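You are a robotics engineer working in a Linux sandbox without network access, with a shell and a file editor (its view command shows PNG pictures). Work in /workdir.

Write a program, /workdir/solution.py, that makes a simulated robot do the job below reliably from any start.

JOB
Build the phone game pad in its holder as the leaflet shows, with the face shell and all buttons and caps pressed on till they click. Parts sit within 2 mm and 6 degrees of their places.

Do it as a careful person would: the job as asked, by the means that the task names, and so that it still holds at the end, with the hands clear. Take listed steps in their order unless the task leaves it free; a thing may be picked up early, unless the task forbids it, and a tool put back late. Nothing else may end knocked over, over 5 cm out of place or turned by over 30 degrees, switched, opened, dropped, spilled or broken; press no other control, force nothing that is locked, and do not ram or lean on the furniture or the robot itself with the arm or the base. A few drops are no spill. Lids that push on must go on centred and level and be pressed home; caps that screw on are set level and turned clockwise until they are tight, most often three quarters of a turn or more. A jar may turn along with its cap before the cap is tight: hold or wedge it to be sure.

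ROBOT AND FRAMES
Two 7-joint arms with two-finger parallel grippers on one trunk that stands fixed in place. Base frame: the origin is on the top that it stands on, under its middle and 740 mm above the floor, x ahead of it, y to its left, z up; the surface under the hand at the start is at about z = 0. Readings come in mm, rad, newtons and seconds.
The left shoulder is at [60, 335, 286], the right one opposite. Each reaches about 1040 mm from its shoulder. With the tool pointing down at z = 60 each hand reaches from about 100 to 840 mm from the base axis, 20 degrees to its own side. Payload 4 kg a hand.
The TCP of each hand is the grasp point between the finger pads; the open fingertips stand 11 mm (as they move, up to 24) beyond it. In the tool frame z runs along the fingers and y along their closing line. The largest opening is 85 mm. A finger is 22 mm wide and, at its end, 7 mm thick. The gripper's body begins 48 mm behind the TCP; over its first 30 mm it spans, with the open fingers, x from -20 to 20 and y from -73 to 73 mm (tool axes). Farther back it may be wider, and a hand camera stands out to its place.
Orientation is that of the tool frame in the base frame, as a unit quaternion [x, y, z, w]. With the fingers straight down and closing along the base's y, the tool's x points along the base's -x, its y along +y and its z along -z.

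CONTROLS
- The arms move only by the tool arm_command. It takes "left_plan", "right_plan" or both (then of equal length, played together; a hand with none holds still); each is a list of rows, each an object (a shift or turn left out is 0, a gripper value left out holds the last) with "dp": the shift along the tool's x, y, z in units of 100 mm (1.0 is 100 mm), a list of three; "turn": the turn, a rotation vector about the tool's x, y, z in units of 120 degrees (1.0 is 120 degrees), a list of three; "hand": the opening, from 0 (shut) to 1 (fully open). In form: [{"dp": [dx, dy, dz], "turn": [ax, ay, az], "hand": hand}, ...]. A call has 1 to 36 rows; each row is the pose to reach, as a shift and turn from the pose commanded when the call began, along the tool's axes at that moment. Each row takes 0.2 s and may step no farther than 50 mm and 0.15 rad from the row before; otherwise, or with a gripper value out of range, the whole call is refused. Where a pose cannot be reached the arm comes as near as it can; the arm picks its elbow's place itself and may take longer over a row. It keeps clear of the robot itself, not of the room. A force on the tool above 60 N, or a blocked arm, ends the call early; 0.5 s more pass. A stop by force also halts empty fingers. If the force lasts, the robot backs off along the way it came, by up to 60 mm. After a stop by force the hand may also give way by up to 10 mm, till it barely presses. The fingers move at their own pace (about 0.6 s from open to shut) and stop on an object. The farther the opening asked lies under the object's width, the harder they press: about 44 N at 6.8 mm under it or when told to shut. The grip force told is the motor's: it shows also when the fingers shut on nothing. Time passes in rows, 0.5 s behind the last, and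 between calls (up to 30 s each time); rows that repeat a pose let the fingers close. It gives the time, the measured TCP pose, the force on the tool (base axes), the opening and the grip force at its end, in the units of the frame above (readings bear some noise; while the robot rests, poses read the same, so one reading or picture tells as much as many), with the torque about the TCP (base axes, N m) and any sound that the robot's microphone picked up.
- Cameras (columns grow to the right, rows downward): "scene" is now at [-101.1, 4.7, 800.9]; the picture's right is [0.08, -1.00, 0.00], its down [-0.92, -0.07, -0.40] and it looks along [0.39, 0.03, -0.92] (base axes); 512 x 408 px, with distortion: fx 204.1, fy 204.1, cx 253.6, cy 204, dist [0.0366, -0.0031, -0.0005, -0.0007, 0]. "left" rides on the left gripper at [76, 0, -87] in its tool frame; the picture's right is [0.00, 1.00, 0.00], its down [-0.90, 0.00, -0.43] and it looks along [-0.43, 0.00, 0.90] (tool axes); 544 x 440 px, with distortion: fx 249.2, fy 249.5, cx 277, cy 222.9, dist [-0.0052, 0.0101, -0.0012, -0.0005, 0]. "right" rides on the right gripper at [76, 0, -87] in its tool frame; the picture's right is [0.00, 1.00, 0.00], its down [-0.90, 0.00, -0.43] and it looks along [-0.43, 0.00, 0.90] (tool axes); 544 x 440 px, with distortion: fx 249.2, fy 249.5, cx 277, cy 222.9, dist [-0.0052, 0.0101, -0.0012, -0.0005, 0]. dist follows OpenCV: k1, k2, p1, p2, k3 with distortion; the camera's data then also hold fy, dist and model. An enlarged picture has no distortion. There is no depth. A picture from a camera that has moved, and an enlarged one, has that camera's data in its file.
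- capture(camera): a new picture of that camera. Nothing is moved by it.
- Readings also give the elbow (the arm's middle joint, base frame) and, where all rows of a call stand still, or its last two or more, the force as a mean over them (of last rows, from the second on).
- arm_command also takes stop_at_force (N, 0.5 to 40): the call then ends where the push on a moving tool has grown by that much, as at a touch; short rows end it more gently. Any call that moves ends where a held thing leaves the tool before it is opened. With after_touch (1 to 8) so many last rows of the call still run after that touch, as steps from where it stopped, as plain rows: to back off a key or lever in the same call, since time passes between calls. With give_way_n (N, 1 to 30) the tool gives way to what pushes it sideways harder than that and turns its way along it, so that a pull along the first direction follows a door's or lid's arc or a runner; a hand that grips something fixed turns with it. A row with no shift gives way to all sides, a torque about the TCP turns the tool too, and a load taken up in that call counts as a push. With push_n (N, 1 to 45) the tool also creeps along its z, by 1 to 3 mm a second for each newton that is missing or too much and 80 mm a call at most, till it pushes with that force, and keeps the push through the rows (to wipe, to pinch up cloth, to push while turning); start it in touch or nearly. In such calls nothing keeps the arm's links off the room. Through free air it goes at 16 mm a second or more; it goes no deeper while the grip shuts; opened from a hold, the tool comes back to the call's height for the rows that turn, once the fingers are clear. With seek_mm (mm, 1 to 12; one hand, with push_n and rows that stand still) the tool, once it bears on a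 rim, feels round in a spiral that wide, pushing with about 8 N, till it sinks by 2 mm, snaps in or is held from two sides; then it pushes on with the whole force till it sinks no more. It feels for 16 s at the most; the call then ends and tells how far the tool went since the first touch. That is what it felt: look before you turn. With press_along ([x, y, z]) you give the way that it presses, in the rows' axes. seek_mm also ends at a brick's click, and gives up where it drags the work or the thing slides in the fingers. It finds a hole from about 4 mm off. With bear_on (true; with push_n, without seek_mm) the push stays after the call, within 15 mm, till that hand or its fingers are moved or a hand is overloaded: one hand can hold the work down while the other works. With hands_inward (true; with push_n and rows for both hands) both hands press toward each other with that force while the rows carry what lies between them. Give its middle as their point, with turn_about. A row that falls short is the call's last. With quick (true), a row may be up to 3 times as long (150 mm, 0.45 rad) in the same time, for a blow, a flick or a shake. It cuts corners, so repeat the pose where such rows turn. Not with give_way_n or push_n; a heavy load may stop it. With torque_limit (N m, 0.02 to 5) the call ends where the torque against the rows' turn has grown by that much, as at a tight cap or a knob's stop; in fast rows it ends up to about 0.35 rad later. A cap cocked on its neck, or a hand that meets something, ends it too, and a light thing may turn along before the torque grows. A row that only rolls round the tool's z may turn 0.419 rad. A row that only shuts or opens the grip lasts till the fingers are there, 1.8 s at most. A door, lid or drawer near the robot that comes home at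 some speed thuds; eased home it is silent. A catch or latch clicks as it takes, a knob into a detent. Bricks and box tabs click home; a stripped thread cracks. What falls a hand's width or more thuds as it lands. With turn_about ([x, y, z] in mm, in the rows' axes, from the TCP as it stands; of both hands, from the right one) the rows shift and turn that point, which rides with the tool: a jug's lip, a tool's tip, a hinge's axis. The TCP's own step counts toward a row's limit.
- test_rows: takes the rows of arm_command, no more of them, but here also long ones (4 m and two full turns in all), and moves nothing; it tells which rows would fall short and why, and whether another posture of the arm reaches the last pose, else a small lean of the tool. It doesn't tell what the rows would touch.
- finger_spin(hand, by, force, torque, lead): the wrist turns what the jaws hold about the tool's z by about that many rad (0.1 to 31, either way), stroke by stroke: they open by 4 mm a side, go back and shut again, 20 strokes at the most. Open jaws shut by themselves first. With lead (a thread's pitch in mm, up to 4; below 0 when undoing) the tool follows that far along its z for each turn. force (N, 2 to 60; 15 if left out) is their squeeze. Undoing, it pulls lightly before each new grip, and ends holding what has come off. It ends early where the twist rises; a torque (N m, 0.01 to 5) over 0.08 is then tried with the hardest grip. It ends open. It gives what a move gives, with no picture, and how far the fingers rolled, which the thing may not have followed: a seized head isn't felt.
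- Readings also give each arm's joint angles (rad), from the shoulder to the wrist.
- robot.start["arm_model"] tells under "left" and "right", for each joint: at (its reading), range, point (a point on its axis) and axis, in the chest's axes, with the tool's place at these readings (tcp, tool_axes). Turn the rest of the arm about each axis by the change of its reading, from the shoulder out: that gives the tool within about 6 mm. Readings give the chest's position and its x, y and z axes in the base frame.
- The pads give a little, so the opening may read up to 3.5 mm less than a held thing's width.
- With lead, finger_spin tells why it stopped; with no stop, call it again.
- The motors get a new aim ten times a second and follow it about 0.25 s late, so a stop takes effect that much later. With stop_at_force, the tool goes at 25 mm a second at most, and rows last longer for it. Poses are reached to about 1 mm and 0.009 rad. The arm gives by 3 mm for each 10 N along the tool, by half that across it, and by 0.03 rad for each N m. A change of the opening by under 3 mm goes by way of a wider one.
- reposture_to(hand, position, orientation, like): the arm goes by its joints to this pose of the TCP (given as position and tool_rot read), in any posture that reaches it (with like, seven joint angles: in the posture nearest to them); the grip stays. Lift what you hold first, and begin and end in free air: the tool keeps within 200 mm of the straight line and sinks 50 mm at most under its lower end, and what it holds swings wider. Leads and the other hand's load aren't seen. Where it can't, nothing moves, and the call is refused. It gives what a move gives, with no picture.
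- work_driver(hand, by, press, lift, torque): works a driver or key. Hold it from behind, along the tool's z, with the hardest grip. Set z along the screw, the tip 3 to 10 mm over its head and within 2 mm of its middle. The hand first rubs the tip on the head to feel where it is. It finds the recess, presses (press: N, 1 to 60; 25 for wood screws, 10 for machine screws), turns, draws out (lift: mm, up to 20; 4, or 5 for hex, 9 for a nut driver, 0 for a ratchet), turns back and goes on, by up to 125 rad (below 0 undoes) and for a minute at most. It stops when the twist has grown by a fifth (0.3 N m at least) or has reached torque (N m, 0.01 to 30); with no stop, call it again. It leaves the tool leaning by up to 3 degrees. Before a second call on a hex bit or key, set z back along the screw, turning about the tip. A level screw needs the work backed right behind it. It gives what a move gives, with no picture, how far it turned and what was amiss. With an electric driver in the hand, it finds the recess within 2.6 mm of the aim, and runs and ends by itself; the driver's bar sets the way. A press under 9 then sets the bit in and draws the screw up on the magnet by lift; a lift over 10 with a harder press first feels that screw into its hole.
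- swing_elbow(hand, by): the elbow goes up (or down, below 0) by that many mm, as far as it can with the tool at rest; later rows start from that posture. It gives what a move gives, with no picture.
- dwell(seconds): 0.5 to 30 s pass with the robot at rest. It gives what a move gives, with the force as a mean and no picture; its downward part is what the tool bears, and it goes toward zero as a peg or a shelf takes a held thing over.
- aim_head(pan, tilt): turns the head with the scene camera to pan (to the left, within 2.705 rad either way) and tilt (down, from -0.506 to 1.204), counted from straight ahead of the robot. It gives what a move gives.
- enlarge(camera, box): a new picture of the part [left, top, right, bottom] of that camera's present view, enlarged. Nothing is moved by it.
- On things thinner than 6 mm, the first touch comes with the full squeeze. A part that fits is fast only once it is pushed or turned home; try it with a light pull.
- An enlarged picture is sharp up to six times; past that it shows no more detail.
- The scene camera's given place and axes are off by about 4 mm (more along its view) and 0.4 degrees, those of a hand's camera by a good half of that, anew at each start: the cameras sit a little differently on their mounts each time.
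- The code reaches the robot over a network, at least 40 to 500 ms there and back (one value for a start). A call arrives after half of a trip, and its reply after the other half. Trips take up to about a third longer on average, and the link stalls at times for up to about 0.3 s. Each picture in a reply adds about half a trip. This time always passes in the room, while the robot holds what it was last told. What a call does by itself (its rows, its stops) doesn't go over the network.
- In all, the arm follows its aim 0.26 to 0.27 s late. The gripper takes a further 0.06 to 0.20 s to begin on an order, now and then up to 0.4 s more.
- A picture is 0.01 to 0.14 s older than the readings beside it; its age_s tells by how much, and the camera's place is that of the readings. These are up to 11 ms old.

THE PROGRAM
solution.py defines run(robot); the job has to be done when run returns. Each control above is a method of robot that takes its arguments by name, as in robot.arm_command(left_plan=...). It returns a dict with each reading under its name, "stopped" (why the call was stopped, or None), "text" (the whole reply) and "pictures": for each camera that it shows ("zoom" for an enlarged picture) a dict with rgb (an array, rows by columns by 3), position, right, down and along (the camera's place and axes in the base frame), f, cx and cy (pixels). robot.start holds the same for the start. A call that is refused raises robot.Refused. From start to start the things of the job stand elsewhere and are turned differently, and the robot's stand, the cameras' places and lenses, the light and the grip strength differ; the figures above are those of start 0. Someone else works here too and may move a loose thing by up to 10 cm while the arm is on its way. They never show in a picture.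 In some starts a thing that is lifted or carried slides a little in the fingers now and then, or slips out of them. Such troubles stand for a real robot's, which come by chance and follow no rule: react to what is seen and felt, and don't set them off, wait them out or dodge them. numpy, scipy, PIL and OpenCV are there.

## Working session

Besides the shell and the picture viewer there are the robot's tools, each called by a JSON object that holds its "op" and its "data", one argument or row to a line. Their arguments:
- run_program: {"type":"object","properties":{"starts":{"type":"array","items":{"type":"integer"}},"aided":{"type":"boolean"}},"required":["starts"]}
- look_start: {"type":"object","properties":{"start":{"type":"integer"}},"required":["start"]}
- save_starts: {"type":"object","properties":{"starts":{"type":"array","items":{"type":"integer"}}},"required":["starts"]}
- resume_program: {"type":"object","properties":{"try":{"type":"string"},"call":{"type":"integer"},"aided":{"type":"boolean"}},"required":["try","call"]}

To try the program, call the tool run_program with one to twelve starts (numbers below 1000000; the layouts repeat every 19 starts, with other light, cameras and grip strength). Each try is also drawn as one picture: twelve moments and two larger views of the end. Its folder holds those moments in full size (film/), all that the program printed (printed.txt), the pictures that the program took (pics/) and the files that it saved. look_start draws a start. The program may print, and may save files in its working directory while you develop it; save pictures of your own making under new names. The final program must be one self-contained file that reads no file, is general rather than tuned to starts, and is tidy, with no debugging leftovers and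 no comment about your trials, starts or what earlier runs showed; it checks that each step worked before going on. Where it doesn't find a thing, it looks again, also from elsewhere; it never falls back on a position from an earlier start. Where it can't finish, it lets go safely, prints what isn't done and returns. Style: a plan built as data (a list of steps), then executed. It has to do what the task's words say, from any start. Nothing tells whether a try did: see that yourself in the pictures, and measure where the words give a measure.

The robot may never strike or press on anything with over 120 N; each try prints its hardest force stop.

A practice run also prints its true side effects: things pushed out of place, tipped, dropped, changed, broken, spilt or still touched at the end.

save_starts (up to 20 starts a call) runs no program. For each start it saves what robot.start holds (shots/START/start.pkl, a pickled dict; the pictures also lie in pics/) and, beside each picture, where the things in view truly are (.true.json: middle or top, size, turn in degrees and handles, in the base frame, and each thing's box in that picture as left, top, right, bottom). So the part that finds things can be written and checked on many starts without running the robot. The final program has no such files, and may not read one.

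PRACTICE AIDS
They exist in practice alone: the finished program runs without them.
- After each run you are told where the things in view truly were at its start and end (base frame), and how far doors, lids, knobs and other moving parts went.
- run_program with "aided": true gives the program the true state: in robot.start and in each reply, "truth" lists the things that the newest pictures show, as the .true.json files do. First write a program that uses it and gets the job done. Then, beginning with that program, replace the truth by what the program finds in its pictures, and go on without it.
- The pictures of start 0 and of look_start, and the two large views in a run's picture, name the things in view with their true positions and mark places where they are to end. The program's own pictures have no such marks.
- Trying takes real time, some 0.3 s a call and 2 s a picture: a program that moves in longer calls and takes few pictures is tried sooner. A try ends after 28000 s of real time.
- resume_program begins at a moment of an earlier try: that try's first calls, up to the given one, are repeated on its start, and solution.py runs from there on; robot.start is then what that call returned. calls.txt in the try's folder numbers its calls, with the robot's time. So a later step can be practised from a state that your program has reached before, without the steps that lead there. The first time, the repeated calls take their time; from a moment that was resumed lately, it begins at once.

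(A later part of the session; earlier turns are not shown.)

```bash
cd /workdir && cat src/f_plan.py
```

```text
# ---------------------------------------------------------------- finding ways

HOVER = 65.0                      # from how far back the hand comes to a grip
CARRY = 28.0                      # how high a part is carried
LIMB = 58.0                       # the radius of an arm's links
LEAN = np.radians(67.5)           # how far the hand can lean with its fingertips on the mat


@dataclass
class Grip:
    """A way to take a part."""
    arm: Arm
    hold: np.ndarray              # the tool's pose in the part's frame
    width: float                  # of the part between the fingers
    turn: float = 0.0             # says which of the part's like poses is meant
    rough: bool = False           # whether the part may turn as the fingers shut
    opening: float = 0.0          # of the fingers on their way to the part
    deep: float = 0.0             # how much deeper than planned the fingers have taken it


def hold_at(frame, shift, width, tilt=0.0):
    """The tool's pose with the lowest point of the fingertips on a frame's x axis, and the hand leaning by tilt."""
    rise = 5 * (np.cos(tilt) + abs(np.sin(tilt)))
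    return frame @ pose(shift, 0, rise) @ lean(tilt) @ pose(-6 * np.sign(tilt), 0, fingertip(width) - 5) @ DOWN


def contacts(shape, span):
    """Points all over the two sides at which the fingers meet a part."""
    points = shape.points if span.knob is None else span.knob
    sides = [points[y > y.max() - 0.15] for y in np.outer([1, -1], points @ span.frame[:3, 1])]
    return [np.linspace(side.mean(0), side, 8).reshape(-1, 3) for side in sides]


def bite(sides, hold, width):
    """How far inside the rims of both pads, up to 5 mm, the fingers bear on these sides."""
    pads = [carry(inv(hold), side).T for side in sides]
    return min(5, *[np.minimum(11 - np.abs(x), fingertip(width) - z).max() for x, _, z in pads])


def setting(thing, hold, most=LEAN):
    """How a held thing is to meet the mat: as nearly upright as the hand can lean."""
    if not thing.astray:
        return np.eye(4)
    up = inv(hold)[:3, 2]
    needed = wrap(np.arctan2(up[0], -up[2]) - 0.7 * PI) + 0.7 * PI
    angle = np.clip(needed, -0.6, most)
    lie = lean(-angle if needed < 1.3 * PI and abs(up[1]) < 0.7 else 0) @ DOWN @ inv(hold)
    return pose(*-carry(lie, thing.shape.middle)[:2], -carry(lie, thing.shape.points)[:, 2].min()) @ lie


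def off_table(tool, width):
    """The tool's pose, raised if need be so that the hand is clear of the table."""
    hand = hand_model(round(width))
    return pose(z=max(0, 0.4 - carry(tool, hand.fingers)[:, 2].min(), 2 - carry(tool, hand.body)[:, 2].min())) @ tool


def toppling(shape, lie):
    """A cost for the chance that a part does not come to stand upright if it is let go in this pose."""
    askew = tilt_of(lie)
    if shape.flat:
        return 4 * askew + 25 * max(0, askew - 1.3)
    foot = shape.points[shape.points[:, 2] < 0.1] @ -lie[2, :3]
    tipping = np.arctan2(foot.max() + 1e-6, shape.middle[2] * np.sin(askew))
    return min(7, 9 * (askew / tipping) ** 2) + 8 * max(0, askew - 1.5)


def stray_holds(thing, frame, held, span, solids):
    """The holds, each with a cost, with the fingers closing along a frame's y and pressing a thing into the held pose.

    A good hold has both pads well on the thing, and sets it down upright without letting it fall.
    """
    shape, width = thing.shape, span.width
    sides, fingers = contacts(shape, span), hand_model(round(width + 2)).fingers
    tips, reached = fingers[fingers[:, 2] > fingertip(width) - 7][::2], carry(inv(frame) @ thing.place, np.vstack(sides))
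    (back, _, bottom), (front, _, top) = reached.min(0), reached.max(0)
    shifts = np.linspace(-45, 45, 7) if front - back > 60 else np.arange(-12, 12.1, 2) * (1 + (front - back) / 24)
    for tilt, shift, tip in product((0, 0.1, 0.2, -0.3, 0.33, 0.5, -0.6, 0.7), shifts, np.arange(top - 3, bottom - 6, -1.3)):
        tool = off_table(hold_at(frame @ pose(z=tip), shift + (back + front) / 2, width, tilt), width)
        depth, hold = bite(sides, inv(thing.place) @ tool, width), inv(held) @ tool
        if depth < 2.6 or clearance(carry(tool, tips), solids, 1) < 0.6:
            continue
        if span.knob is not None and clearance(carry(hold, fingers), shape.pieces, 1) < 0.6:
            continue
        lie = setting(thing, hold)
        fall = (off_table(lie @ hold, width) - lie @ hold)[2, 3]
        yield toppling(shape, lie) + 0.45 * fall + 1.5 * (5 - depth) + 1.5 * abs(tilt) + 0.03 * abs(shift), hold


def stray_ways(thing):
    """The ways to close the fingers on a thing that lies anyhow, the best first.

    Each is a frame with the fingers closing along its y, the thing's pose once they have shut, and the span.
    After the thing's own spans come rough ones, across any level axis, on the whole of it or on its top.
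    """
    shape, ways = thing.shape, []
    for span, turn in product(shape.spans if shape.period else shape.spans[:1], hand_turns(shape)):
        span = span._replace(frame=pose(z=shape.middle[2] - span.frame[2, 3]) @ span.frame @ pose(yaw=turn))
        (x, y, slope), up, middle = (thing.place @ span.frame)[:3, 1:].T
        for roll in {0, np.arcsin(slope) * (abs(slope) > 0.14)} if abs(slope) < 0.6 else ():
            frame = pose(*middle, np.arctan2(-x, y)) @ twist([0, 0, 0, roll, 0, 0])
            tipped = np.arctan2(up @ frame[:3, 0], up @ frame[:3, 2])
            cost = 6 * abs(slope) - abs(roll) + 4 * (-2.7 < tipped < -0.5) + span.width / 50
            ways.append((cost, frame, frame @ lean(tipped) @ inv(span.frame), span, False))
    surface = np.vstack([shape.points] + [piece.faces[:, :3] for piece in shape.pieces])
    heights = carry(thing.place, surface)[:, 2]
    for (cost, knob), yaw in product(((9, shape.points), (12, surface[heights > heights.max() - 5.5])), np.arange(24) * PI / 12):
        frame = pose(*thing.middle, yaw)
        y = carry(inv(frame) @ thing.place, knob)[:, 1]
        frame = frame @ pose(y=(y.min() + y.max()) / 2)
        span = Span(inv(thing.place) @ frame, np.ptp(y), knob)
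        one, other = contacts(shape, span)
        if 6 < span.width < 45:
            ways.append((cost + norm(np.cross(one[0] - other[0], span.frame[:3, 1])), frame, thing.place, span, True))
    return [way[1:] for way in sorted(ways, key=lambda w: w[0])]


def drawn_back(tool, by=HOVER):
    return tool @ pose(z=-by)


def above(tool, by=CARRY):
    return pose(z=by) @ tool


def like_turns(shape):
    return np.arange(0, 2 * PI - 0.01, shape.period or PI / 12)


def hand_turns(shape):
    """The turns of the hand that leave a span of the shape as it is."""
    return {*like_turns(shape).round(4), round(PI, 4)}


def open_spans(thing):
    """The spans of an upright thing in which the fingertips stay over the table."""
    return [span for span in thing.shape.spans if (thing.place @ span.frame)[2, 3] > 0]


class Planner:
    """Works out grips, viewpoints and routes that keep the arms clear of everything known."""

    def __init__(self, rig, table):
        self.rig, self.table = rig, table
        self.failures = []            # arms with the poses at which they have failed

    def has_failed(self, arm, tool, within):
        return any(a is arm and np.abs(t - tool)[:3, :3].max() < 0.2 and apart(t, tool) < within for a, t in self.failures)

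    def obstacles(self, arm, but=None):
        """The solids on the table, the other arm where it waits, and the arm's own foot."""
        other = self.rig.other(arm)
        return self.table.solids(but) + other.solids(other.parked) + arm.solids(arm.parked)[:1]

    @staticmethod
    def hand_room(tool, width, solids, enough=6.0):
        """The fingers' distance from the solids; the rest of the hand has to keep farther off."""
        hand = hand_model(round(width))
        body = carry(tool, hand.body)
        return min(clearance(carry(tool, hand.fingers), solids, enough),
                   clearance(body, solids, enough + 4) - 4, 3 * body[:, 2].min())

    def arm_room(self, arm, joints, solids):
        """The links' distance from the solids."""
        _, ends = arm.bones(joints)
        axis = np.linspace(ends[1:-1], ends[2:], 12).reshape(-1, 3)
        return clearance(axis, solids[:-1], LIMB + 30) - LIMB

    def reaches(self, arm, tools, solids):
        """The arm's posture at the first of these poses, if it can take them all; else None."""
        postures = []
        for tool in tools:
            postures.append(arm.posture(tool))
            if postures[-1] is None or self.arm_room(arm, postures[-1], solids) < 0:
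                return None
        return postures[0] if np.ptp(postures, axis=0).max() < 1.2 else None

    def approach_room(self, tool, width, opening, solids):
        """The room that the hand has on its way down to a grip and while it shuts."""
        room = self.hand_room(tool, width, solids)
        for back in (0, 8, 30, HOVER):
            if room > 0:
                room = min(room, self.hand_room(drawn_back(tool, back), opening, solids))
        return room

    def seat_holds(self, step, span):
        """The holds with which the fingers fit in at a step's seat, each with a cost."""
        table, width, holds = self.table, span.width, []
        seat = table.seat(step) @ pose(z=step.let_go)
        solids = HOLDER.solids + [s.at(place) for done, place in table.built.items() for s in done.shape.solids]
        shifts = (0, -14, 14) if width > 50 else (0, -3, 3, -6, 6)
        for turn, shift in product(hand_turns(step.shape), shifts):
            hold = hold_at(span.frame @ pose(yaw=turn), shift, width)
            room = min(clearance(carry(seat @ hold, hand_model(round(w)).fingers), solids, 2.5) for w in (width, width + 3))
            if room > 0.7:
                holds.append((abs(shift) / max(shifts) - room, hold))
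        return holds

    def direct_grip(self, thing, step):
        """The best grip with which one arm can both take the thing and put it in its seat."""
        span, options = open_spans(thing)[0], []
        obstacles = {arm: self.obstacles(arm, thing) for arm in self.rig.arms}
        for arm, (cost, hold) in product(self.rig.arms, self.seat_holds(step, span)):
            seat = arm.holder @ self.table.seat(step) @ pose(z=step.let_go) @ hold
            there = self.reaches(arm, [drawn_back(seat, CARRY), seat], obstacles[arm])
            for turn in like_turns(thing.shape) if there is not None else ():
                tool = thing.place @ pose(yaw=turn) @ hold
                roll = -arm.outward * wrap(yaw_of(tool) - arm.bearing(tool[:, 3]))
                effort = abs(roll - there[6]) + 0.5 * abs(roll - arm.joints[6]) + 0.3 * abs(roll)
                reach = norm(tool[:2, 3] - arm.base) + norm(seat[:2, 3] - arm.base)
                idle = np.abs(arm.joints - arm.parked).max() < 0.05
                options.append((2 * cost + 0.5 * effort + reach / 400 + 1.5 * idle, Grip(arm, hold, span.width, turn)))
        return self.first_fit(thing, options)

    def any_grip(self, thing):
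        """The best grip with which an arm can lift the thing at all, with the hand leaning if need be."""
        shape, options = thing.shape, []
        for k, span in enumerate(open_spans(thing)[:3 if shape.period else 1]):
            frame = pose(z=min(0, 1.3 - span.frame[2, 3]) if span.knob is None else 0) @ span.frame
            shifts = (0, -20, 20, -40, 40) if span.width > 50 else (0, -3, 3, -6, 6)
            for shift, tilt in product(shifts, np.radians([0, -15, 15, -25, 25, -35, 35, -42, 42, -50, 50])):
                depth = bite(contacts(shape, span), hold_at(frame, shift, span.width, tilt), span.width)
                for arm, turn in product(self.rig.arms, hand_turns(shape)) if depth > 2.6 else ():
                    cost = k + abs(shift) / max(shifts) + 6 * abs(tilt) - depth + norm(thing.place[:2, 3] - arm.base) / 400
                    options.append((cost, Grip(arm, hold_at(frame @ pose(yaw=turn), shift, span.width, tilt), span.width)))
        return self.first_fit(thing, options)

    def stray_grip(self, thing):
        """A grip on a thing that lies anyhow, if possible one that can stand it up again.

        The thing's pose is made to agree with the way in which the shut fingers will hold it.
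        """
        near = [solid for solid in self.table.solids(thing) if solid.distance(thing.middle) < thing.shape.size + 25]
        for frame, held, span, rough in stray_ways(thing):
            options = [(cost + norm(frame[:2, 3] - arm.base) / 400, Grip(arm, hold, span.width, rough=rough))
                       for cost, hold in stray_holds(thing, frame, held, span, near) for arm in self.rig.arms]
            grip = self.first_fit(thing, options, held)
            if grip:
                thing.place = held
                return grip
        return None

    def first_fit(self, thing, options, held=None):
        """The cheapest of the options, given as cost and grip, that has room; or None."""
        best, obstacles = (np.inf, None), {arm: self.obstacles(arm, thing) for arm in self.rig.arms}
        for cost, grip in sorted(options, key=lambda o: o[0]):
            if cost >= best[0]:
                break
            tool, solids = self.tool_at(thing.place if held is None else held, grip), obstacles[grip.arm]
            if not grip.arm.may_reach(tool) or self.has_failed(grip.arm, tool, 10):
                continue
            for spare, extra in ((10, 0), (5, 1.5), (3, 4)):
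                room = self.approach_room(tool, grip.width, grip.width + spare, solids)
                total = cost + extra + max(0, 4 - room)
                if room > 0.8 and total < best[0] and self.reaches(grip.arm, [drawn_back(tool), tool], solids) is not None:
                    best = (total, replace(grip, opening=grip.width + spare))
        return best[1]

    @staticmethod
    def tool_at(place, grip):
        """The tool's pose for a grip on a thing at this pose."""
        return off_table(place @ pose(yaw=grip.turn) @ grip.hold, grip.width)

    def free_places(self, thing, grip):
        """Poses on the mat to set a held thing down at, from where it can be taken to its seat; the best first."""
        arm, table, shape = grip.arm, self.table, thing.shape
        free = table.mat & ~table.unseen & ~footprints(table.solids(thing), 0)
        room = 2 * cv2.distanceTransform(np.uint8(free), cv2.DIST_L2, 3)
        seat = table.holder @ table.seat(next(step for step in table.pending() if step.shape is shape))
        finishers = [a for a in self.rig.arms if 250 < norm(seat[:2, 3] - a.base) < 700] or self.rig.arms
        solids, options = self.obstacles(arm, thing), []
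        for i, j in np.argwhere(room[::8, ::8] > shape.radius + 16) * 8:
            spot = np.array([CELL_X[i, j], CELL_Y[i, j]])
            if norm(spot) > 190 and any(280 < norm(spot - a.base) < 650 for a in finishers):
                cost = norm(spot - seat[:2, 3]) + 0.5 * norm(spot - arm.tool[:2, 3]) - 5 * min(room[i, j] - shape.radius, 50)
                best = arm.bearing(spot) if thing.astray else yaw_of(arm.tool)
                options += [(cost + (40 + 110 * thing.astray) * abs(yaw), *spot, 0, best + yaw) for yaw in np.arange(-5, 7) * PI / 6]
        for most in (LEAN, 1.05, 0.85, 0.4) if thing.astray else (0,):
            lie = setting(thing, grip.hold, most)
            lie = pose(yaw=-yaw_of(lie @ grip.hold)) @ lie
            held = self.tool_at(lie, grip)
            for spot in (pose(*option[1:]) for option in sorted(options)):
                tool = spot @ held
                if (arm.may_reach(tool) and not self.has_failed(arm, tool, 70)
                        and self.approach_room(tool, grip.width, grip.width + 8, solids) > 4.5
                        and self.reaches(arm, [above(tool), tool, above(drawn_back(tool, 20))], solids) is not None):
                    yield spot @ lie

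    def viewpoint(self, arm, point, height, yaws, aside=0.0, slants=(0.25, 0.0, 0.5)):
        """A pose of the tool, at about this height, from which its camera sees the point; or None."""
        solids = self.obstacles(arm)
        for z, slant, yaw in product((height, height + 70, height + 140), slants, yaws):
            tool = pose(*point[:2], z, yaw) @ pose(slant * (z + 87) - 76, aside) @ DOWN
            if self.hand_room(tool, WIDEST, solids, 20) < 15:
                continue
            joints = self.reaches(arm, [tool], solids)
            if joints is not None:
                sight = arm.sight(tool)
                sight.blockers += self.table.tall + solids[len(self.table.solids()):] + arm.solids(joints)[1:3]
                if sight.shows(np.array([point])).all():
                    return tool
        return None

    def route(self, arm, target, load=None, but=None):
        """The postures by which the arm gets to a pose, with the points of a load in the tool's frame."""
        start, goal = arm.joints, arm.posture(target)
        if goal is None:
            raise Refusal('the %s arm cannot get there' % arm.side)
        solids, width = self.obstacles(arm, but), arm.width

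        def room(joints):
            tool = arm.forward(joints)[0]
            points = carry(tool, hand_model(round(width)).fingers[::7] if load is None else load)
            return min(self.hand_room(tool, width, solids, 15), self.arm_room(arm, joints, solids) + 10,
                       clearance(points, solids, 15), points[:, 2].min() - 11)

        @lru_cache(None)
        def clear(i, j):
            a, b = stations[i], stations[j]
            count = int(np.abs(b - a)[:6].max() / 0.04 + abs(b - a)[6] / 0.2) + 3
            least = min(room(a), room(b), 13) - 2
            return all(room(q) > least for q in np.roll(np.linspace(a, b, count)[1:-1], count // 2, 0))

        stations = [start, goal]
        if clear(0, 1):
            return [goal]
        stations += [q for q in self.waypoints(arm, target, goal) if q is not None and room(q) > 10]
        lengths = norm(np.array(stations)[:, None, :6] - np.array(stations)[:, :6]) + 0.2
        for _ in range(2500):
            toward, way = dijkstra(lengths, indices=1, return_predecessors=True)[1], [0]
            if toward[0] < 0:
                break
            while way[-1] != 1:
                way.append(toward[way[-1]])
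            blocked = next((leg for leg in zip(way, way[1:]) if not clear(*leg)), None)
            if blocked is None:
                return [stations[k] for k in way[1:]]
            lengths[blocked] = lengths[blocked[::-1]] = np.inf
        raise Refusal('the %s arm finds no way there' % arm.side)

    @staticmethod
    def waypoints(arm, target, goal):
        """Postures round both ends of a move, over the straight way and on arcs between them."""
        for end, dx, dy, dz in product((arm.tool, target), (-90, 0, 60), (-70, 0, 70), (0, 70)):
            yield arm.posture(pose(dx, dy, dz) @ end)
        for share, lift in product((0.25, 0.5, 0.75), (40, 120)):
            yield arm.posture(above(between(arm.tool, target, share), lift))
        level = max(arm.tool[2, 3], target[2, 3])
        for share, lift in product((0.08, 0.3, 0.5, 0.7, 0.92), (0, 20, 60, 150)):
            joints = arm.joints + share * (goal - arm.joints)
            for _ in range(3):
                tool = arm.forward(joints)[0]
                joints[1] -= (level + lift - tool[2, 3]) / max(norm(tool[:2, 3] - arm.base), 200)
            yield joints if abs(joints[1]) < 2 else None
        for radius, z in product((270, 350, 450, 580), (level, level + 50, level + 130, 400)):
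            joints = arm.posture(pose(arm.base[0] + radius, arm.base[1], z) @ DOWN)
            for share in (0, 0.5, 1) if joints is not None else ():
                shoulder, *_, wrist = arm.joints + share * (goal - arm.joints)
                yield np.r_[shoulder, joints[1:6], wrist]

    def waiting_posture(self, arm):
        """A posture high up and as far out to the arm's own side as the walls allow."""
        for bearing in arm.outward * np.radians([60, 45, 30, 15]):
            tool = pose(*arm.base, 330, bearing) @ pose(x=290) @ DOWN
            if self.hand_room(tool, WIDEST, self.table.tall, 30) > 25:
                return arm.posture(tool)
        return arm.parked
```

```bash
cd /workdir && sed -n 1,300p src/g_work.py
```

```text
# ---------------------------------------------------------------- looking round

class Scout:
    """Moves the arms about and finds out where things are."""

    def __init__(self, rig):
        self.rig = rig
        self.table = self.planner = None
        self.lens = None              # the head camera's view
        self.head = np.eye(4)         # the correction of its place
        self.held = None              # the thing in a hand, with its grip

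    def travel(self, arm, target):
        """Takes the tool to a pose by a clear route, with the other arm out of the way."""
        self.park(self.rig.other(arm))
        self.drive(arm, target)

    def drive(self, arm, target):
        thing, load = None, None
        if self.held and self.held[1].arm is arm:
            thing, grip = self.held
            load = carry(inv(grip.hold), thing.shape.body.corners)
        route = self.planner.route(arm, target, load, thing)
        for joints in route[:-1]:
            arm.swing(joints, arm.forward(joints)[0])
        if np.abs(route[-1] - arm.joints).max() > 0.01:
            arm.swing(route[-1], target)

    def park(self, arm):
        if np.abs(arm.joints - arm.parked).max() > 0.05:
            self.drive(arm, arm.forward(arm.parked)[0])

    def head_pictures(self):
        """The table in enlarged pictures of the head camera."""
        self.rig.call('aim_head', pan=0.0, tilt=1.1)
        self.lens = View(self.rig.call('capture', camera='scene')['pictures']['scene'])
        cells = [spots(rounded(290, 335, 0, x, y), 0) for x in (620, 350, 80) for y in range(-660, 661, 330)]
        return [self.rig.enlarge('scene', self.lens, cell) for cell in cells]

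    def overhead(self, views):
        return Overhead(views, MAST + [s for arm in self.rig.arms for s in arm.solids(arm.joints)])

    def set_up(self):
        """Finds the fixed things, calibrates the cameras on the holder and looks for the parts."""
        for arm in self.rig.arms:
            target = pose(arm.base[0] + 270, arm.base[1], 430) @ DOWN
            arm.parked = arm.posture(target)
            arm.swing(arm.parked, target)
        pictures = self.head_pictures()
        hiding = MAST + [s for arm in self.rig.arms for s in arm.solids(arm.joints)]
        self.table = Table(Overhead([View(p) for p in pictures], hiding))
        close = self.rig.enlarge('scene', self.lens, carry(self.table.holder, spots(rounded(230, 140), 12)))
        self.planner = Planner(self.rig, self.table)
        for arm in self.rig.arms:
            arm.parked = self.planner.waiting_posture(arm)
        for arm in self.rig.arms[::-1]:
            if not (self.calibrate(arm, 0.0) or self.calibrate(arm, 0.3)):
                raise Trouble('the %s camera does not show the holder well' % arm.side)
        holder = self.rig.arms[0].holder
        self.head, _, shares = calibrate([View(close)], HOLDER, holder, np.zeros(6), 4.5)
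        log('head', untwist(self.head) * [1, 1, 1, 1e3, 1e3, 1e3], shares)  #D
        views = [View(p, self.head) for p in pictures]
        self.table = self.planner.table = Table(Overhead(views, hiding))
        self.table.holder = holder
        self.table.find_parts(Overhead(views, hiding))
        log('missing', [s.name for s in self.table.missing()])  #D
        self.explore(list(self.table.missing()))
        for t in self.table.loose:  #D
            log(t.shape.name, t.place[:3, 3].round(), np.degrees(yaw_of(t.place)).round())  #D

    def calibrate(self, arm, turn):
        """Finds how the hand's camera sits on its mount, and where this arm has the holder; tells whether it has."""
        holder, views, tools = self.table.holder, [], []
        bearing = arm.bearing(holder[:, 3]) + turn
        for roll, height, aside in ((-2.3, 190, 50), (-1.4, 90, -20), (-0.5, 170, -50), (0.5, 90, 20), (1.4, 150, 60),
                                    (2.3, 110, -40)):
            yaws = bearing + roll + np.array([0, 0.3, -0.3, 0.6, -0.6])
            tool = self.planner.viewpoint(arm, holder[:3, 3] + [0, 0, 12], height, yaws, aside)
            if tool is not None:
                self.travel(arm, tool)
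                views.append(arm.look(carry(holder, spots(rounded(215, 125), 12))))
                tools.append(arm.tool)
        if len(views) < 3:
            return False
        slope = np.vstack([np.c_[tool[:3, :3], np.eye(3, 2)] for tool in tools])
        gaps = np.concatenate([(tool - view.told)[:3, 3] for tool, view in zip(tools, views)])
        arm.offset = pose(*np.linalg.lstsq(slope, gaps, rcond=None)[0][3:])
        for view in views:
            view.camera = view.told = arm.offset @ view.told
        arm.correction, arm.holder, shares = calibrate(views, HOLDER, holder, (20, 20, 0, 0, 0, 0.1))
        log(arm.side, 'calibrated', arm.offset[:2, 3], untwist(arm.correction) * [1, 1, 1, 1e3, 1e3, 1e3], arm.holder[:2, 3], np.degrees(yaw_of(arm.holder)), shares)  #D
        if shares.min() < 0.45:
            return False
        mounts = [inv(tool) @ view.told @ arm.correction for tool, view in zip(tools, views)]
        arm.mount = mounts[0] @ twist(np.mean([untwist(inv(mounts[0]) @ m) for m in mounts], 0))
        around = carry(arm.holder, rim(rounded(240, 150), 0, gap=5)[:, :3])
        arm.mat = np.median(tints_of(np.hstack([view.sample(view.project(around)[None], view.rgb) for view in views])[0]), 0)
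        self.table.holder = arm.holder
        return True

    def view_from_above(self, point, height):
        """Brings a hand's camera over a point; gives the arm, or None."""
        for arm in sorted(self.rig.arms, key=lambda a: norm(point[:2] - a.base)):
            tool = self.planner.viewpoint(arm, point, height, arm.bearing(point) + np.array([0, 0.8, -0.8, 1.6, -1.6, 2.4, -2.4]))
            if tool is not None and self.visit(arm, tool):
                return arm
        return None

    def look_round(self, point):
        """Looks for missing parts round a point of the table, with a hand's camera; gives the views taken."""
        arm = self.view_from_above(point, 190)
        views = [self.overhead([arm.look(spots(circle(150, *point[:2]), 0))])] if arm else []
        for view in views:
            self.table.find_parts(view)
        return views

    def visit(self, arm, tool):
        """Goes to a viewpoint; tells whether there was a way."""
        try:
            self.travel(arm, tool)
        except Refusal:
            return False
        return True

    def explore(self, shapes):
        """Looks into the places not yet seen until none of these shapes is missing; gives the views taken."""
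        table, views = self.table, []
        table.unseen &= ~footprints(table.fixed() + [arm.solids(arm.parked)[0] for arm in self.rig.arms], 8)
        for _ in range(12):
            open_cells = ndimage.binary_erosion(table.unseen, iterations=3)
            if not (open_cells.any() and any(table.missing()[shape] for shape in shapes)):
                break
            weight = cv2.GaussianBlur(np.float32(open_cells), (0, 0), 25) * open_cells * (1.2 - CELL_X / AHEAD)
            cell = np.unravel_index(weight.argmax(), weight.shape)
            point = np.array([CELL_X[cell], CELL_Y[cell], 5.0])
            log('explore', point, [s.name for s in table.missing()])  #D
            views += self.look_round(point)
            table.unseen &= np.hypot(CELL_X - point[0], CELL_Y - point[1]) > 35
        return views

    def survey(self):
        """Looks again where the loose parts lie, as far as the head camera shows the table; gives its view."""
        for arm in self.rig.arms:
            self.park(arm)
        view, table = self.overhead([View(p, self.head) for p in self.head_pictures()]), self.table
        before, table.loose = table.loose, [thing for thing in table.loose if thing.astray or thing.doubtful]
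        hidden, table.unseen = ~ndimage.binary_erosion(view.free, iterations=5), table.mat.copy()
        table.find_parts(view)
        for old in before:
            there = [thing for thing in table.loose if old.overlaps(thing)]
            if not there and table.missing()[old.shape] and (hidden & footprints([old.body], 0)).any():
                table.loose.append(old)
            elif there and there[0].shape is old.shape and apart(there[0].place, old.place) < 5:
                there[0].doubtful = old.doubtful
        log('survey: missing', [s.name for s in table.missing()])  #D
        return view

    def views_round(self, shape, point, reach):
        """Pictures from several sides of the space within reach of a point, each with its odds for the shape."""
        def viewpoints(arm):
            tools = (self.planner.viewpoint(arm, point, point[2] + 45 + 1.3 * reach, yaws, slants=(0.5, 0.35, 0.15))
                     for yaws in arm.bearing(point) + np.add.outer([-2.1, 0, 2.1], [0, 0.4, -0.4, 0.8, -0.8]))
            return arm, [tool for tool in tools if tool is not None]

        arm, tools = max(map(viewpoints, self.rig.arms), key=lambda v: len(v[1]) - norm(point[:2] - v[0].base) / 1000)
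        views = []
        for tool in tools:
            if self.visit(arm, tool):
                if arm.width < WIDEST - 5:
                    arm.open_to(WIDEST)
                view = arm.look(np.vstack([spots(circle(reach, *point[:2]), point[2] + z) for z in (-10, 10)]))
                known = painted(view, self.table.distractions() + [*enumerate(view.blockers[:6], 200)])
                view.odds = odds_of(view, shape, arm.mat, point, known)
                view.blockers += self.table.cover
                views.append(view)
        return views

    def candidates(self, shape, point, reach):
        """The poses, the best first and each with its rating, in which a part may lie within reach of a point."""
        views, found = self.views_round(shape, point, reach), []
        if len(views) < 2:
            return []
        for lead in [*gather(views, shape, point, reach, self.table.fixed(finely=True)), point]:
            place, rating = attitude(views, shape, lead, self.table.ground, self.table.open_seats())
            if not self.table.has(Thing(shape, place)):
                found.append((place, rating))
                if rating > 0.74:
                    break
        found.sort(key=lambda f: -f[1])
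        for place, rating in found:  #D
            log('candidate', len(RECORD) - len(views), len(views), shape.name, reach, carry(place, shape.middle), 'tilt', np.degrees(tilt_of(place)), 'rating', rating)  #D
        for k in range(len(views) if found else 0):  #D
            RECORD[-1 - k] += (shape.name, found[0][0])  #D
        self.note_case(shape, point, reach, len(views), found)  #D
        return found

    def note_case(self, shape, point, reach, n, found):  #D
        t = self.table  #D
        CASES.append(dict(shape=shape.name, point=point, reach=reach, first=len(RECORD) - n, n=n, holder=t.holder, mat={a.side: a.mat for a in self.rig.arms}, built=[(PLAN.index(s), p) for s, p in t.built.items()], loose=[(x.shape.name, x.place) for x in t.loose], rests={s.name: [vars(p) for p in v] for s, v in t.rests.items()}, tall=[vars(p) for p in t.tall], found=found, truth=self.rig.readings.get('truth')))  #D

    def examine(self, shape, point, reach=0):
        """Looks for a part that lies anyhow at a point or within reach of it; gives it, or None."""
        leads = [carry(place, shape.middle) for place, rating in self.candidates(shape, point, reach)
                 if rating > 0.47] if reach else [point]
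        for lead in leads[:2]:
            for place, rating in self.candidates(shape, lead, shape.radius + 14)[:1]:
                if rating > 0.55:
                    return self.table.thing_at(shape, place)
        return None

    def leads(self, shape, point, near):
        """Where a lost part may be, as points with a reach: where it was last seen, on the holder, then all over the table."""
        table = self.table
        if near:
            yield point, 0
        yield point * [1, 1, 0] + [0, 0, 10], 125
        if norm(point[:2] - table.holder[:2, 3]) > 20:
            yield table.holder[:3, 3] + [0, 0, 25], 110
        for blob in self.survey().blobs(shape, 3):
            yield blob, 30
        for view in self.explore([shape]):
            for blob in view.blobs(shape, 1):
                yield blob, 30
        cells = np.dstack([CELL_X, CELL_Y])[45::90, 45::90][table.mat[45::90, 45::90]]
        for cell in sorted(cells, key=lambda c: norm(c - point[:2])):
            yield np.r_[cell, 10], 125

    def track(self, shape, point, near=False):
        """Looks for a part that has fallen or toppled near a point; gives it if it was seen from close by."""
        self.table.traces[shape] = point
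        for lead, reach in self.leads(shape, point, near):
            if not self.table.missing()[shape]:
                return None
            thing = self.examine(shape, lead, reach)
            if thing:
                self.table.loose.append(thing)
                return thing
        return None

    def find(self, shape):
        """Looks for a part of which there is no trace."""
        self.explore([shape])
        if self.table.missing()[shape]:
            self.track(shape, self.table.traces.get(shape, self.table.holder[:3, 3]))
        if not any(thing.shape is shape for thing in self.table.loose):
            raise Trouble('no %s is to be found' % shape.name)

    def inspect(self, arm, thing):
        """Measures a loose thing from close by; tells whether it stands there."""
        shape = thing.shape
        view = arm.look(carry(thing.place, shape.body.corners * [1 + 12 / shape.radius, 1 + 12 / shape.radius, 1]))
        guesses = [pose(*thing.place[:2, 3], z, yaw_of(thing.place)) for z in {0.0, shape.rest}]
        try:
            place, share = max((recognise(view, shape, g, 12, 0.2) for g in guesses), key=lambda f: f[1])
        except Trouble:
            return False
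        log('inspect', len(RECORD) - 1, shape.name, place[:3, 3], np.degrees(yaw_of(place)), 'moved', apart(place, thing.place), 'share', share)  #D
        if share > 0.55:
            thing.place = place
            self.table.note_stands()
        return share > 0.55

    def look_again(self, thing):
        """Looks for a thing that is not where or as it was thought to be."""
        table, point = self.table, thing.place[:3, 3] * [1, 1, 0] + [0, 0, 5]
        table.loose.remove(thing)
        table.mistaken = table.mistaken[-3:] + [thing]
        self.look_round(point)
        if table.missing()[thing.shape]:
            self.track(thing.shape, point)


# ---------------------------------------------------------------- doing the job

class Worker(Scout):
    """Carries the plan out."""

    def choose(self, things, step):
        """The thing to take next and the grip, if there is one; also tells whether that grip serves for the seat."""
        things = sorted(things, key=lambda t: apart(t.place, self.table.holder))
        for direct, thing in product((True, False), things):
            grip = self.planner.direct_grip(thing, step) if direct else self.planner.any_grip(thing)
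            if grip:
                return thing, grip, direct
        return things[0], None, False

    @contextmanager
    def trying(self, arm, tool):
        """Notes a pose of the tool as one to avoid if what is done there goes wrong."""
        try:
            yield
        except Trouble as trouble:
            if not isinstance(trouble, Slip):
                self.planner.failures.append((arm, tool))
            raise

    def approach(self, thing, grip):
        """Brings the hand over a thing and measures it from there; tells whether the grip still suits."""
        before, tool = thing.place, self.planner.tool_at(thing.place, grip)
        log('grip', grip.arm.side, tool[:3, 3], np.degrees(yaw_of(tool)), 'opening', grip.opening, 'hold', untwist(grip.hold @ DOWN))  #D
```

```bash
cd /workdir && sed -n 301,620p src/g_work.py; cat src/z_dev.py
```

```text
        with self.trying(grip.arm, tool):
            self.travel(grip.arm, drawn_back(tool))
        grip.arm.open_to(min(WIDEST, grip.width + 30) if thing.shape.large else grip.opening)
        if not self.inspect(grip.arm, thing):
            self.look_again(thing)
            return False
        tool, solids = self.planner.tool_at(thing.place, grip), self.planner.obstacles(grip.arm, thing)
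        return (norm((before - thing.place)[:3, 3]) < 6 and abs(wrap(yaw_of(before) - yaw_of(thing.place))) < 0.3
                and self.planner.approach_room(tool, grip.width, grip.opening, solids) > 0.5)

    def grasp(self, thing, grip, tool):
        """Brings the fingers round a thing and shuts them."""
        arm, slack = grip.arm, 1.5 * thing.astray
        arm.move(drawn_back(tool, 22), width=grip.opening)
        arm.settle(drawn_back(tool, 22))
        thing.doubtful = True
        touched = arm.feel(tool, 4, 3)
        if not touched and norm((arm.tool - tool)[:3, 3]) > 0.9:
            touched = arm.feel(tool, 4)
        log('at grip', touched, untwist(inv(tool) @ arm.tool) * [1, 1, 1, 57, 57, 57], arm.read('ft_force'))  #D
        if norm((arm.tool - tool)[:3, 3]) > (1.4 + slack if touched else 2.5):
            arm.move(drawn_back(tool, 22), 8)
            raise Trouble('something is in the way of the fingers')
        least = 6 if grip.rough else grip.width
        arm.open_to(least - 7)
        log('shut', arm.width, arm.read('finger_force'), untwist(inv(tool) @ arm.tool) * [1, 1, 1, 57, 57, 57])  #D
        if not max(least - 3.5, 3) < arm.width < grip.width + 1.5 + slack:
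            arm.open_to(grip.opening)
            arm.move(drawn_back(tool, 22), 8)
            raise Trouble('the fingers did not get the %s' % thing.shape.name)

    def pick(self, thing, grip):
        """Takes a thing that has just been measured, and lifts it."""
        arm, tool = grip.arm, self.planner.tool_at(thing.place, grip)
        with self.trying(arm, tool):
            self.grasp(thing, grip, tool)
        shift = untwist(inv(arm.tool) @ thing.place @ pose(yaw=grip.turn) @ grip.hold)
        self.held = thing, replace(grip, hold=grip.hold @ pose(-shift[0], 0, -shift[2]), turn=0.0, deep=-shift[2])
        self.table.loose.remove(thing)
        self.rig.sounds = []
        arm.move(above(arm.tool, 12), 6)
        arm.move(drawn_back(tool, -CARRY / tool[2, 2]))

    def slid(self):
        """How far the held thing has shifted in the fingers."""
        thing, grip = self.held
        place, corners = grip.arm.tool @ inv(grip.hold), thing.shape.body.corners
        view = grip.arm.look(carry(place, corners * 1.3))
        view.camera = grip.arm.tool @ grip.arm.mount
        seen, share = fit([view], thing.shape, place, (1, 1, 0, 0, 0, 0.03), (2, 1.2, 0.8, 0.5, 0.4))
        log('in hand', len(RECORD) - 1, untwist(inv(grip.arm.tool) @ seen @ grip.hold)[[0, 1, 5]] * [1, 1, 57], 'share', share, 'width', grip.arm.width)  #D
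        RECORD[-1] = RECORD[-1][:5] + (view.camera,) + RECORD[-1][6:] + (thing.shape.name, place)  #D
        return norm(carry(seen, corners) - carry(place, corners)).max() if share > 0.45 else np.inf

    def let_go(self, spare):
        thing, grip = self.held
        self.held = None
        grip.arm.open_to(grip.width + spare)

    def set_down(self):
        """Sets the held thing down on a free part of the mat."""
        thing, grip = self.held
        arm = grip.arm
        for place in islice(self.planner.free_places(thing, grip), 8):
            tool = self.planner.tool_at(place, grip)
            if self.visit(arm, above(tool)):
                break
            self.planner.failures.append((arm, tool))
        else:
            raise Trouble('there is no free place for the %s' % thing.shape.name)
        log('set down', place[:3, 3], 'tilt', np.degrees(tilt_of(place)), 'lean', 180 - np.degrees(tilt_of(tool)), 'fall', (tool - place @ grip.hold)[2, 3])  #D
        with self.trying(arm, tool):
            arm.move(above(tool, 12))
            arm.feel(above(tool, -6), 2.5, 1.2)
        log('on mat', (arm.tool - tool)[:3, 3], arm.read('ft_force'))  #D
        place = pose(*(arm.tool - tool)[:2, 3]) @ place
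        self.table.loose.append(Thing(thing.shape, place, astray=thing.astray, doubtful=thing.astray))
        self.let_go(8)
        arm.move(above(drawn_back(arm.tool, 10), 2), 5)
        arm.move(above(drawn_back(tool, 20)))

    def rescue(self, thing):
        """Takes a thing that is astray and stands it on the mat, or turns it toward that."""
        grip = self.planner.stray_grip(thing)
        if not grip:
            self.planner.failures.clear()
            thing.doubtful = True
            raise Trouble('no hand can get at the %s' % thing.shape.name)
        tool = self.planner.tool_at(thing.place, grip)
        log('stray grip', grip.arm.side, tool[:3, 3], 'width', grip.width, grip.opening, 'lean', 180 - np.degrees(tilt_of(tool)), 'rough' * grip.rough)  #D
        with self.trying(grip.arm, tool):
            self.travel(grip.arm, drawn_back(tool))
        if apart(thing.place, self.table.holder) < 80 + thing.shape.radius:
            self.table.shake()
        self.pick(thing, grip)
        self.set_down()

    def insert(self, step):
        """Puts the held thing in its seat and lets go of it."""
        def proud():
            return (arm.tool - tool)[2, 3] > step.let_go + max(1.3, 0.25 * step.depth)

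        def lean_on():
            arm.move(drawn_back(arm.tool, -2.5), 1)
            log('leant', untwist(inv(tool) @ arm.tool) * [1, 1, 1, 57, 57, 57], arm.read('ft_force'))  #D

        thing, grip = self.held
        arm, seat = grip.arm, self.table.seat(step)
        tool = arm.holder @ seat @ grip.hold
        tool = pose(*getattr(self, 'test', (0, 0))) @ tool  #D
        self.travel(arm, drawn_back(tool, CARRY))
        if self.slid() > 2:
            raise Trouble('the %s has slid in the fingers' % thing.shape.name)
        arm.settle(drawn_back(tool, step.depth + 4))
        log('over seat', untwist(inv(tool) @ arm.tool) * [1, 1, 1, 57, 57, 57])  #D
        touched = arm.feel(drawn_back(tool, step.let_go + grip.deep if step.let_go else -4), 8, 1.5)
        log('in seat', touched, untwist(inv(tool) @ arm.tool) * [1, 1, 1, 57, 57, 57], arm.read('ft_force'), 'deep', grip.deep)  #D
        for remedy in (lean_on, arm.seek, lean_on):
            if proud():
                remedy()
        if proud():
            raise Trouble('the %s does not go in' % thing.shape.name)
        if apart(arm.tool, tool) > 0.7 and not step.press:
            arm.aim = arm.tool
            arm.settle(pose(z=(arm.tool - tool)[2, 3]) @ tool, 0.5)
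            log('centred', untwist(inv(tool) @ arm.tool) * [1, 1, 1, 57, 57, 57], arm.read('ft_force'))  #D
        self.table.built[step] = seat
        self.let_go(3.5)
        arm.move(drawn_back(arm.tool, 10), 5)
        arm.move(drawn_back(tool, 40))

    def press(self, arm, step):
        """Presses a part with the shut fingers; tells whether it has clicked."""
        def clicked():
            return self.rig.sounds.count('snap') > self.rig.sounds.count('pop')

        top = arm.holder @ self.table.built[step] @ pose(z=step.shape.height + fingertip(0))
        top = pose(*top[:3, 3], yaw_of(arm.tool)) @ DOWN
        arm.open_to(0)
        arm.settle(drawn_back(top, 10), 0.6)
        for force in (step.press, 2 * step.press):
            arm.feel(top @ pose(z=0.4 * force + 2), force, 1)
            log('press', force, untwist(inv(top) @ arm.tool)[:3], arm.read('ft_force'))  #D
            if clicked() or (arm.tool - top)[2, 3] > 4.5:
                break
        arm.move(drawn_back(top, 40))
        return clicked()

    def sits(self, arm, step):
        """Looks whether a step's part is in its place."""
        shape, place = step.shape, arm.holder @ self.table.built[step]
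        view = arm.look(carry(place, shape.body.corners * (1 + 14 / shape.radius)))
        seen, share = fit([view], shape, place, UPRIGHT, (2, 1.2, 0.8, 0.5, 0.4))
        log('placed', len(RECORD) - 1, untwist(inv(place) @ seen)[[0, 1, 5]] * [1, 1, 57], share)  #D
        RECORD[-1] += (shape.name, place)  #D
        good = share > 0.5 and apart(seen, place) < 1.9 and abs(wrap(yaw_of(seen) - yaw_of(place))) < 0.09
        if good and shape.large:
            self.table.built[step] = inv(arm.holder) @ seen
        return good

    def secure(self, step, arm=None):
        """Presses the part in a step's seat on, if it has to click, and checks it; else the step counts as not done.

        A plain part that sits in its place but does not click is upside down.
        """
        table = self.table
        seat = Thing(step.shape, table.holder @ table.built[step])
        arm = arm or self.view_from_above(seat.middle, 100)
        if not arm:
            raise Trouble('no hand gets to the %s' % step.shape.name)
        clicked = step.press and self.press(arm, step)
        arm.open_to(WIDEST if step.shape.large else 40)
        sits = self.sits(arm, step)
        if clicked or (sits and not step.press):
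            table.checked |= {*table.built} if step.shape.large else {step}
            return
        print('TAKE BACK', sits)  #D
        del table.built[step]
        table.shake()
        if sits and step.shape.plain:
            table.loose.append(Thing(step.shape, seat.place @ step.shape.overturn, astray=True))
        else:
            self.track(step.shape, seat.middle, near=True)

    def reconsider(self, thing):
        """Looks at a thing from several sides, and puts down how it lies.

        The ends of a plain part look much alike, so it is taken not to have turned end over end.
        """
        shape, table = thing.shape, self.table
        table.loose.remove(thing)
        seen = self.examine(shape, thing.middle)
        if not seen:
            self.track(shape, thing.middle)
        elif shape.plain and seen.place[:3, 2] @ thing.place[:3, 2] < -0.2:
            log('tracked the other way up')  #D
            table.loose.append(table.thing_at(shape, seen.place @ shape.overturn))
        else:
            table.loose.append(seen)

    def advance(self):
        """Does the next thing that brings the plan on."""
        table = self.table
        for thing in table.loose:
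            if thing.astray:
                return self.reconsider(thing) if thing.doubtful else self.rescue(thing)
        for step in reversed(table.built):
            if step not in table.checked:
                return self.secure(step)
        step = table.pending()[0]
        things = [thing for thing in table.loose if thing.shape is step.shape]
        if not things:
            return self.find(step.shape)
        for thing in things:
            if thing.doubtful:
                return self.reconsider(thing)
        thing, grip, direct = self.choose(things, step)
        if not grip:
            thing.astray = True
        elif self.approach(thing, grip):
            self.pick(thing, grip)
            if not direct:
                return self.set_down()
            self.insert(step)
            self.secure(step, grip.arm)

    def retrieve(self, shape, point):
        """Finds a part that has slipped out of the fingers at a point; it may have fallen into its seat."""
        table = self.table
        if norm(point[:2] - table.holder[:2, 3]) < 130 + shape.radius:
            table.shake()
        thing = self.track(shape, point)
        for step in takewhile(lambda step: step.shape is shape, table.pending()):
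            if thing and table.seats(thing, step):
                log('in its seat')  #D
                table.loose.remove(thing)
                table.built[step] = table.seat(step)

    def recover(self, trouble):
        """Gets the hands free and clear after something went wrong, and finds out how things lie."""
        thing, grip = self.held or (None, None)
        if thing and isinstance(trouble, Slip):
            log('SLIP at', grip.arm.tool[:3, 3], self.rig.readings['clock'])  #D
            self.table.traces[thing.shape] = grip.arm.tool[:3, 3]
            self.let_go(10)
        for arm in self.rig.arms:
            if arm.tool[2, 3] < 90:
                arm.move(above(arm.tool, min(CARRY, 95 - arm.tool[2, 3])), 8)
        if self.held:
            self.set_down()
        elif thing:
            self.retrieve(thing.shape, self.table.traces[thing.shape])
        elif not isinstance(trouble, Refusal) and not any(thing.astray for thing in self.table.loose):
            self.survey()

    def work(self):
        """Does the steps of the plan in their order."""
        tries, trouble = Counter(), None
        while self.table.undone():
            step = self.table.undone()[0]
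            self.checkpoint(step, tries)  #D
            tries[step] += 1
            if tries[step] > 50:
                raise trouble or Trouble('the %s does not come to its place' % step.shape.name)
            try:
                if trouble:
                    self.recover(trouble)
                else:
                    self.advance()
                trouble = None
            except Trouble as error:
                trouble = error
                print('TROUBLE', error)  #D

    def checkpoint(self, step, tries):  #D
        if not tries[step]:  #D
            import state  #D
            state.save(globals(), self, PLAN.index(step))  #D
            print('---', PLAN.index(step), step.shape.name, self.rig.readings['clock'], 'call', self.rig.calls)  #D

    def finish(self):
        """Sets down what is still held and takes the hands clear."""
        self.rig.deadline = self.rig.readings['clock'] + 200
        if self.held:
            try:
                self.recover(None)
            except Trouble:
                if self.held:
                    arm = self.held[1].arm
                    arm.feel(pose(z=-arm.tool[2, 3]) @ arm.tool, 3, 5)
                    self.let_go(10)
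                    arm.move(drawn_back(arm.tool))
        for arm in self.rig.arms:
            self.park(arm)


def run(robot):
    worker = Worker(Rig(robot))
    for stage in (lambda: (worker.set_up(), worker.work()), worker.finish):
        try:
            stage()
        except (Trouble, Overdue) as trouble:
            print('Stopped:', trouble)
    left = worker.table.undone() if worker.table else PLAN
    print('Not done: ' + ', '.join(step.shape.name for step in left) if left else 'The game pad is built.')


def run(robot):
    import sys, pickle, traceback
    sys.path.insert(0, '/workdir/dev')
    import state
    try:
        if robot.start['clock'] > 0:
            worker, first = state.load(globals(), robot)
            KEYS.update(robot.start)
            worker.rig.readings.update(robot.start)
        else:
            worker, first = Worker(Rig(robot)), 0
            worker.set_up()
        if 'experiment' in globals() and experiment(worker, first):
            return
        try:
            worker.work()
        except (Trouble, Overdue) as e:
            print('STOPPED', e)
        worker.finish()
        print('DONE', worker.rig.readings['clock'], [s.shape.name for s in worker.table.undone()])
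    except Exception:
        print('CRASH', traceback.format_exc()[-1500:])
    finally:
        pickle.dump(RECORD, open('record.pkl', 'wb'))
        pickle.dump(CASES, open('cases.pkl', 'wb'))
        print('.' * 1500)
```

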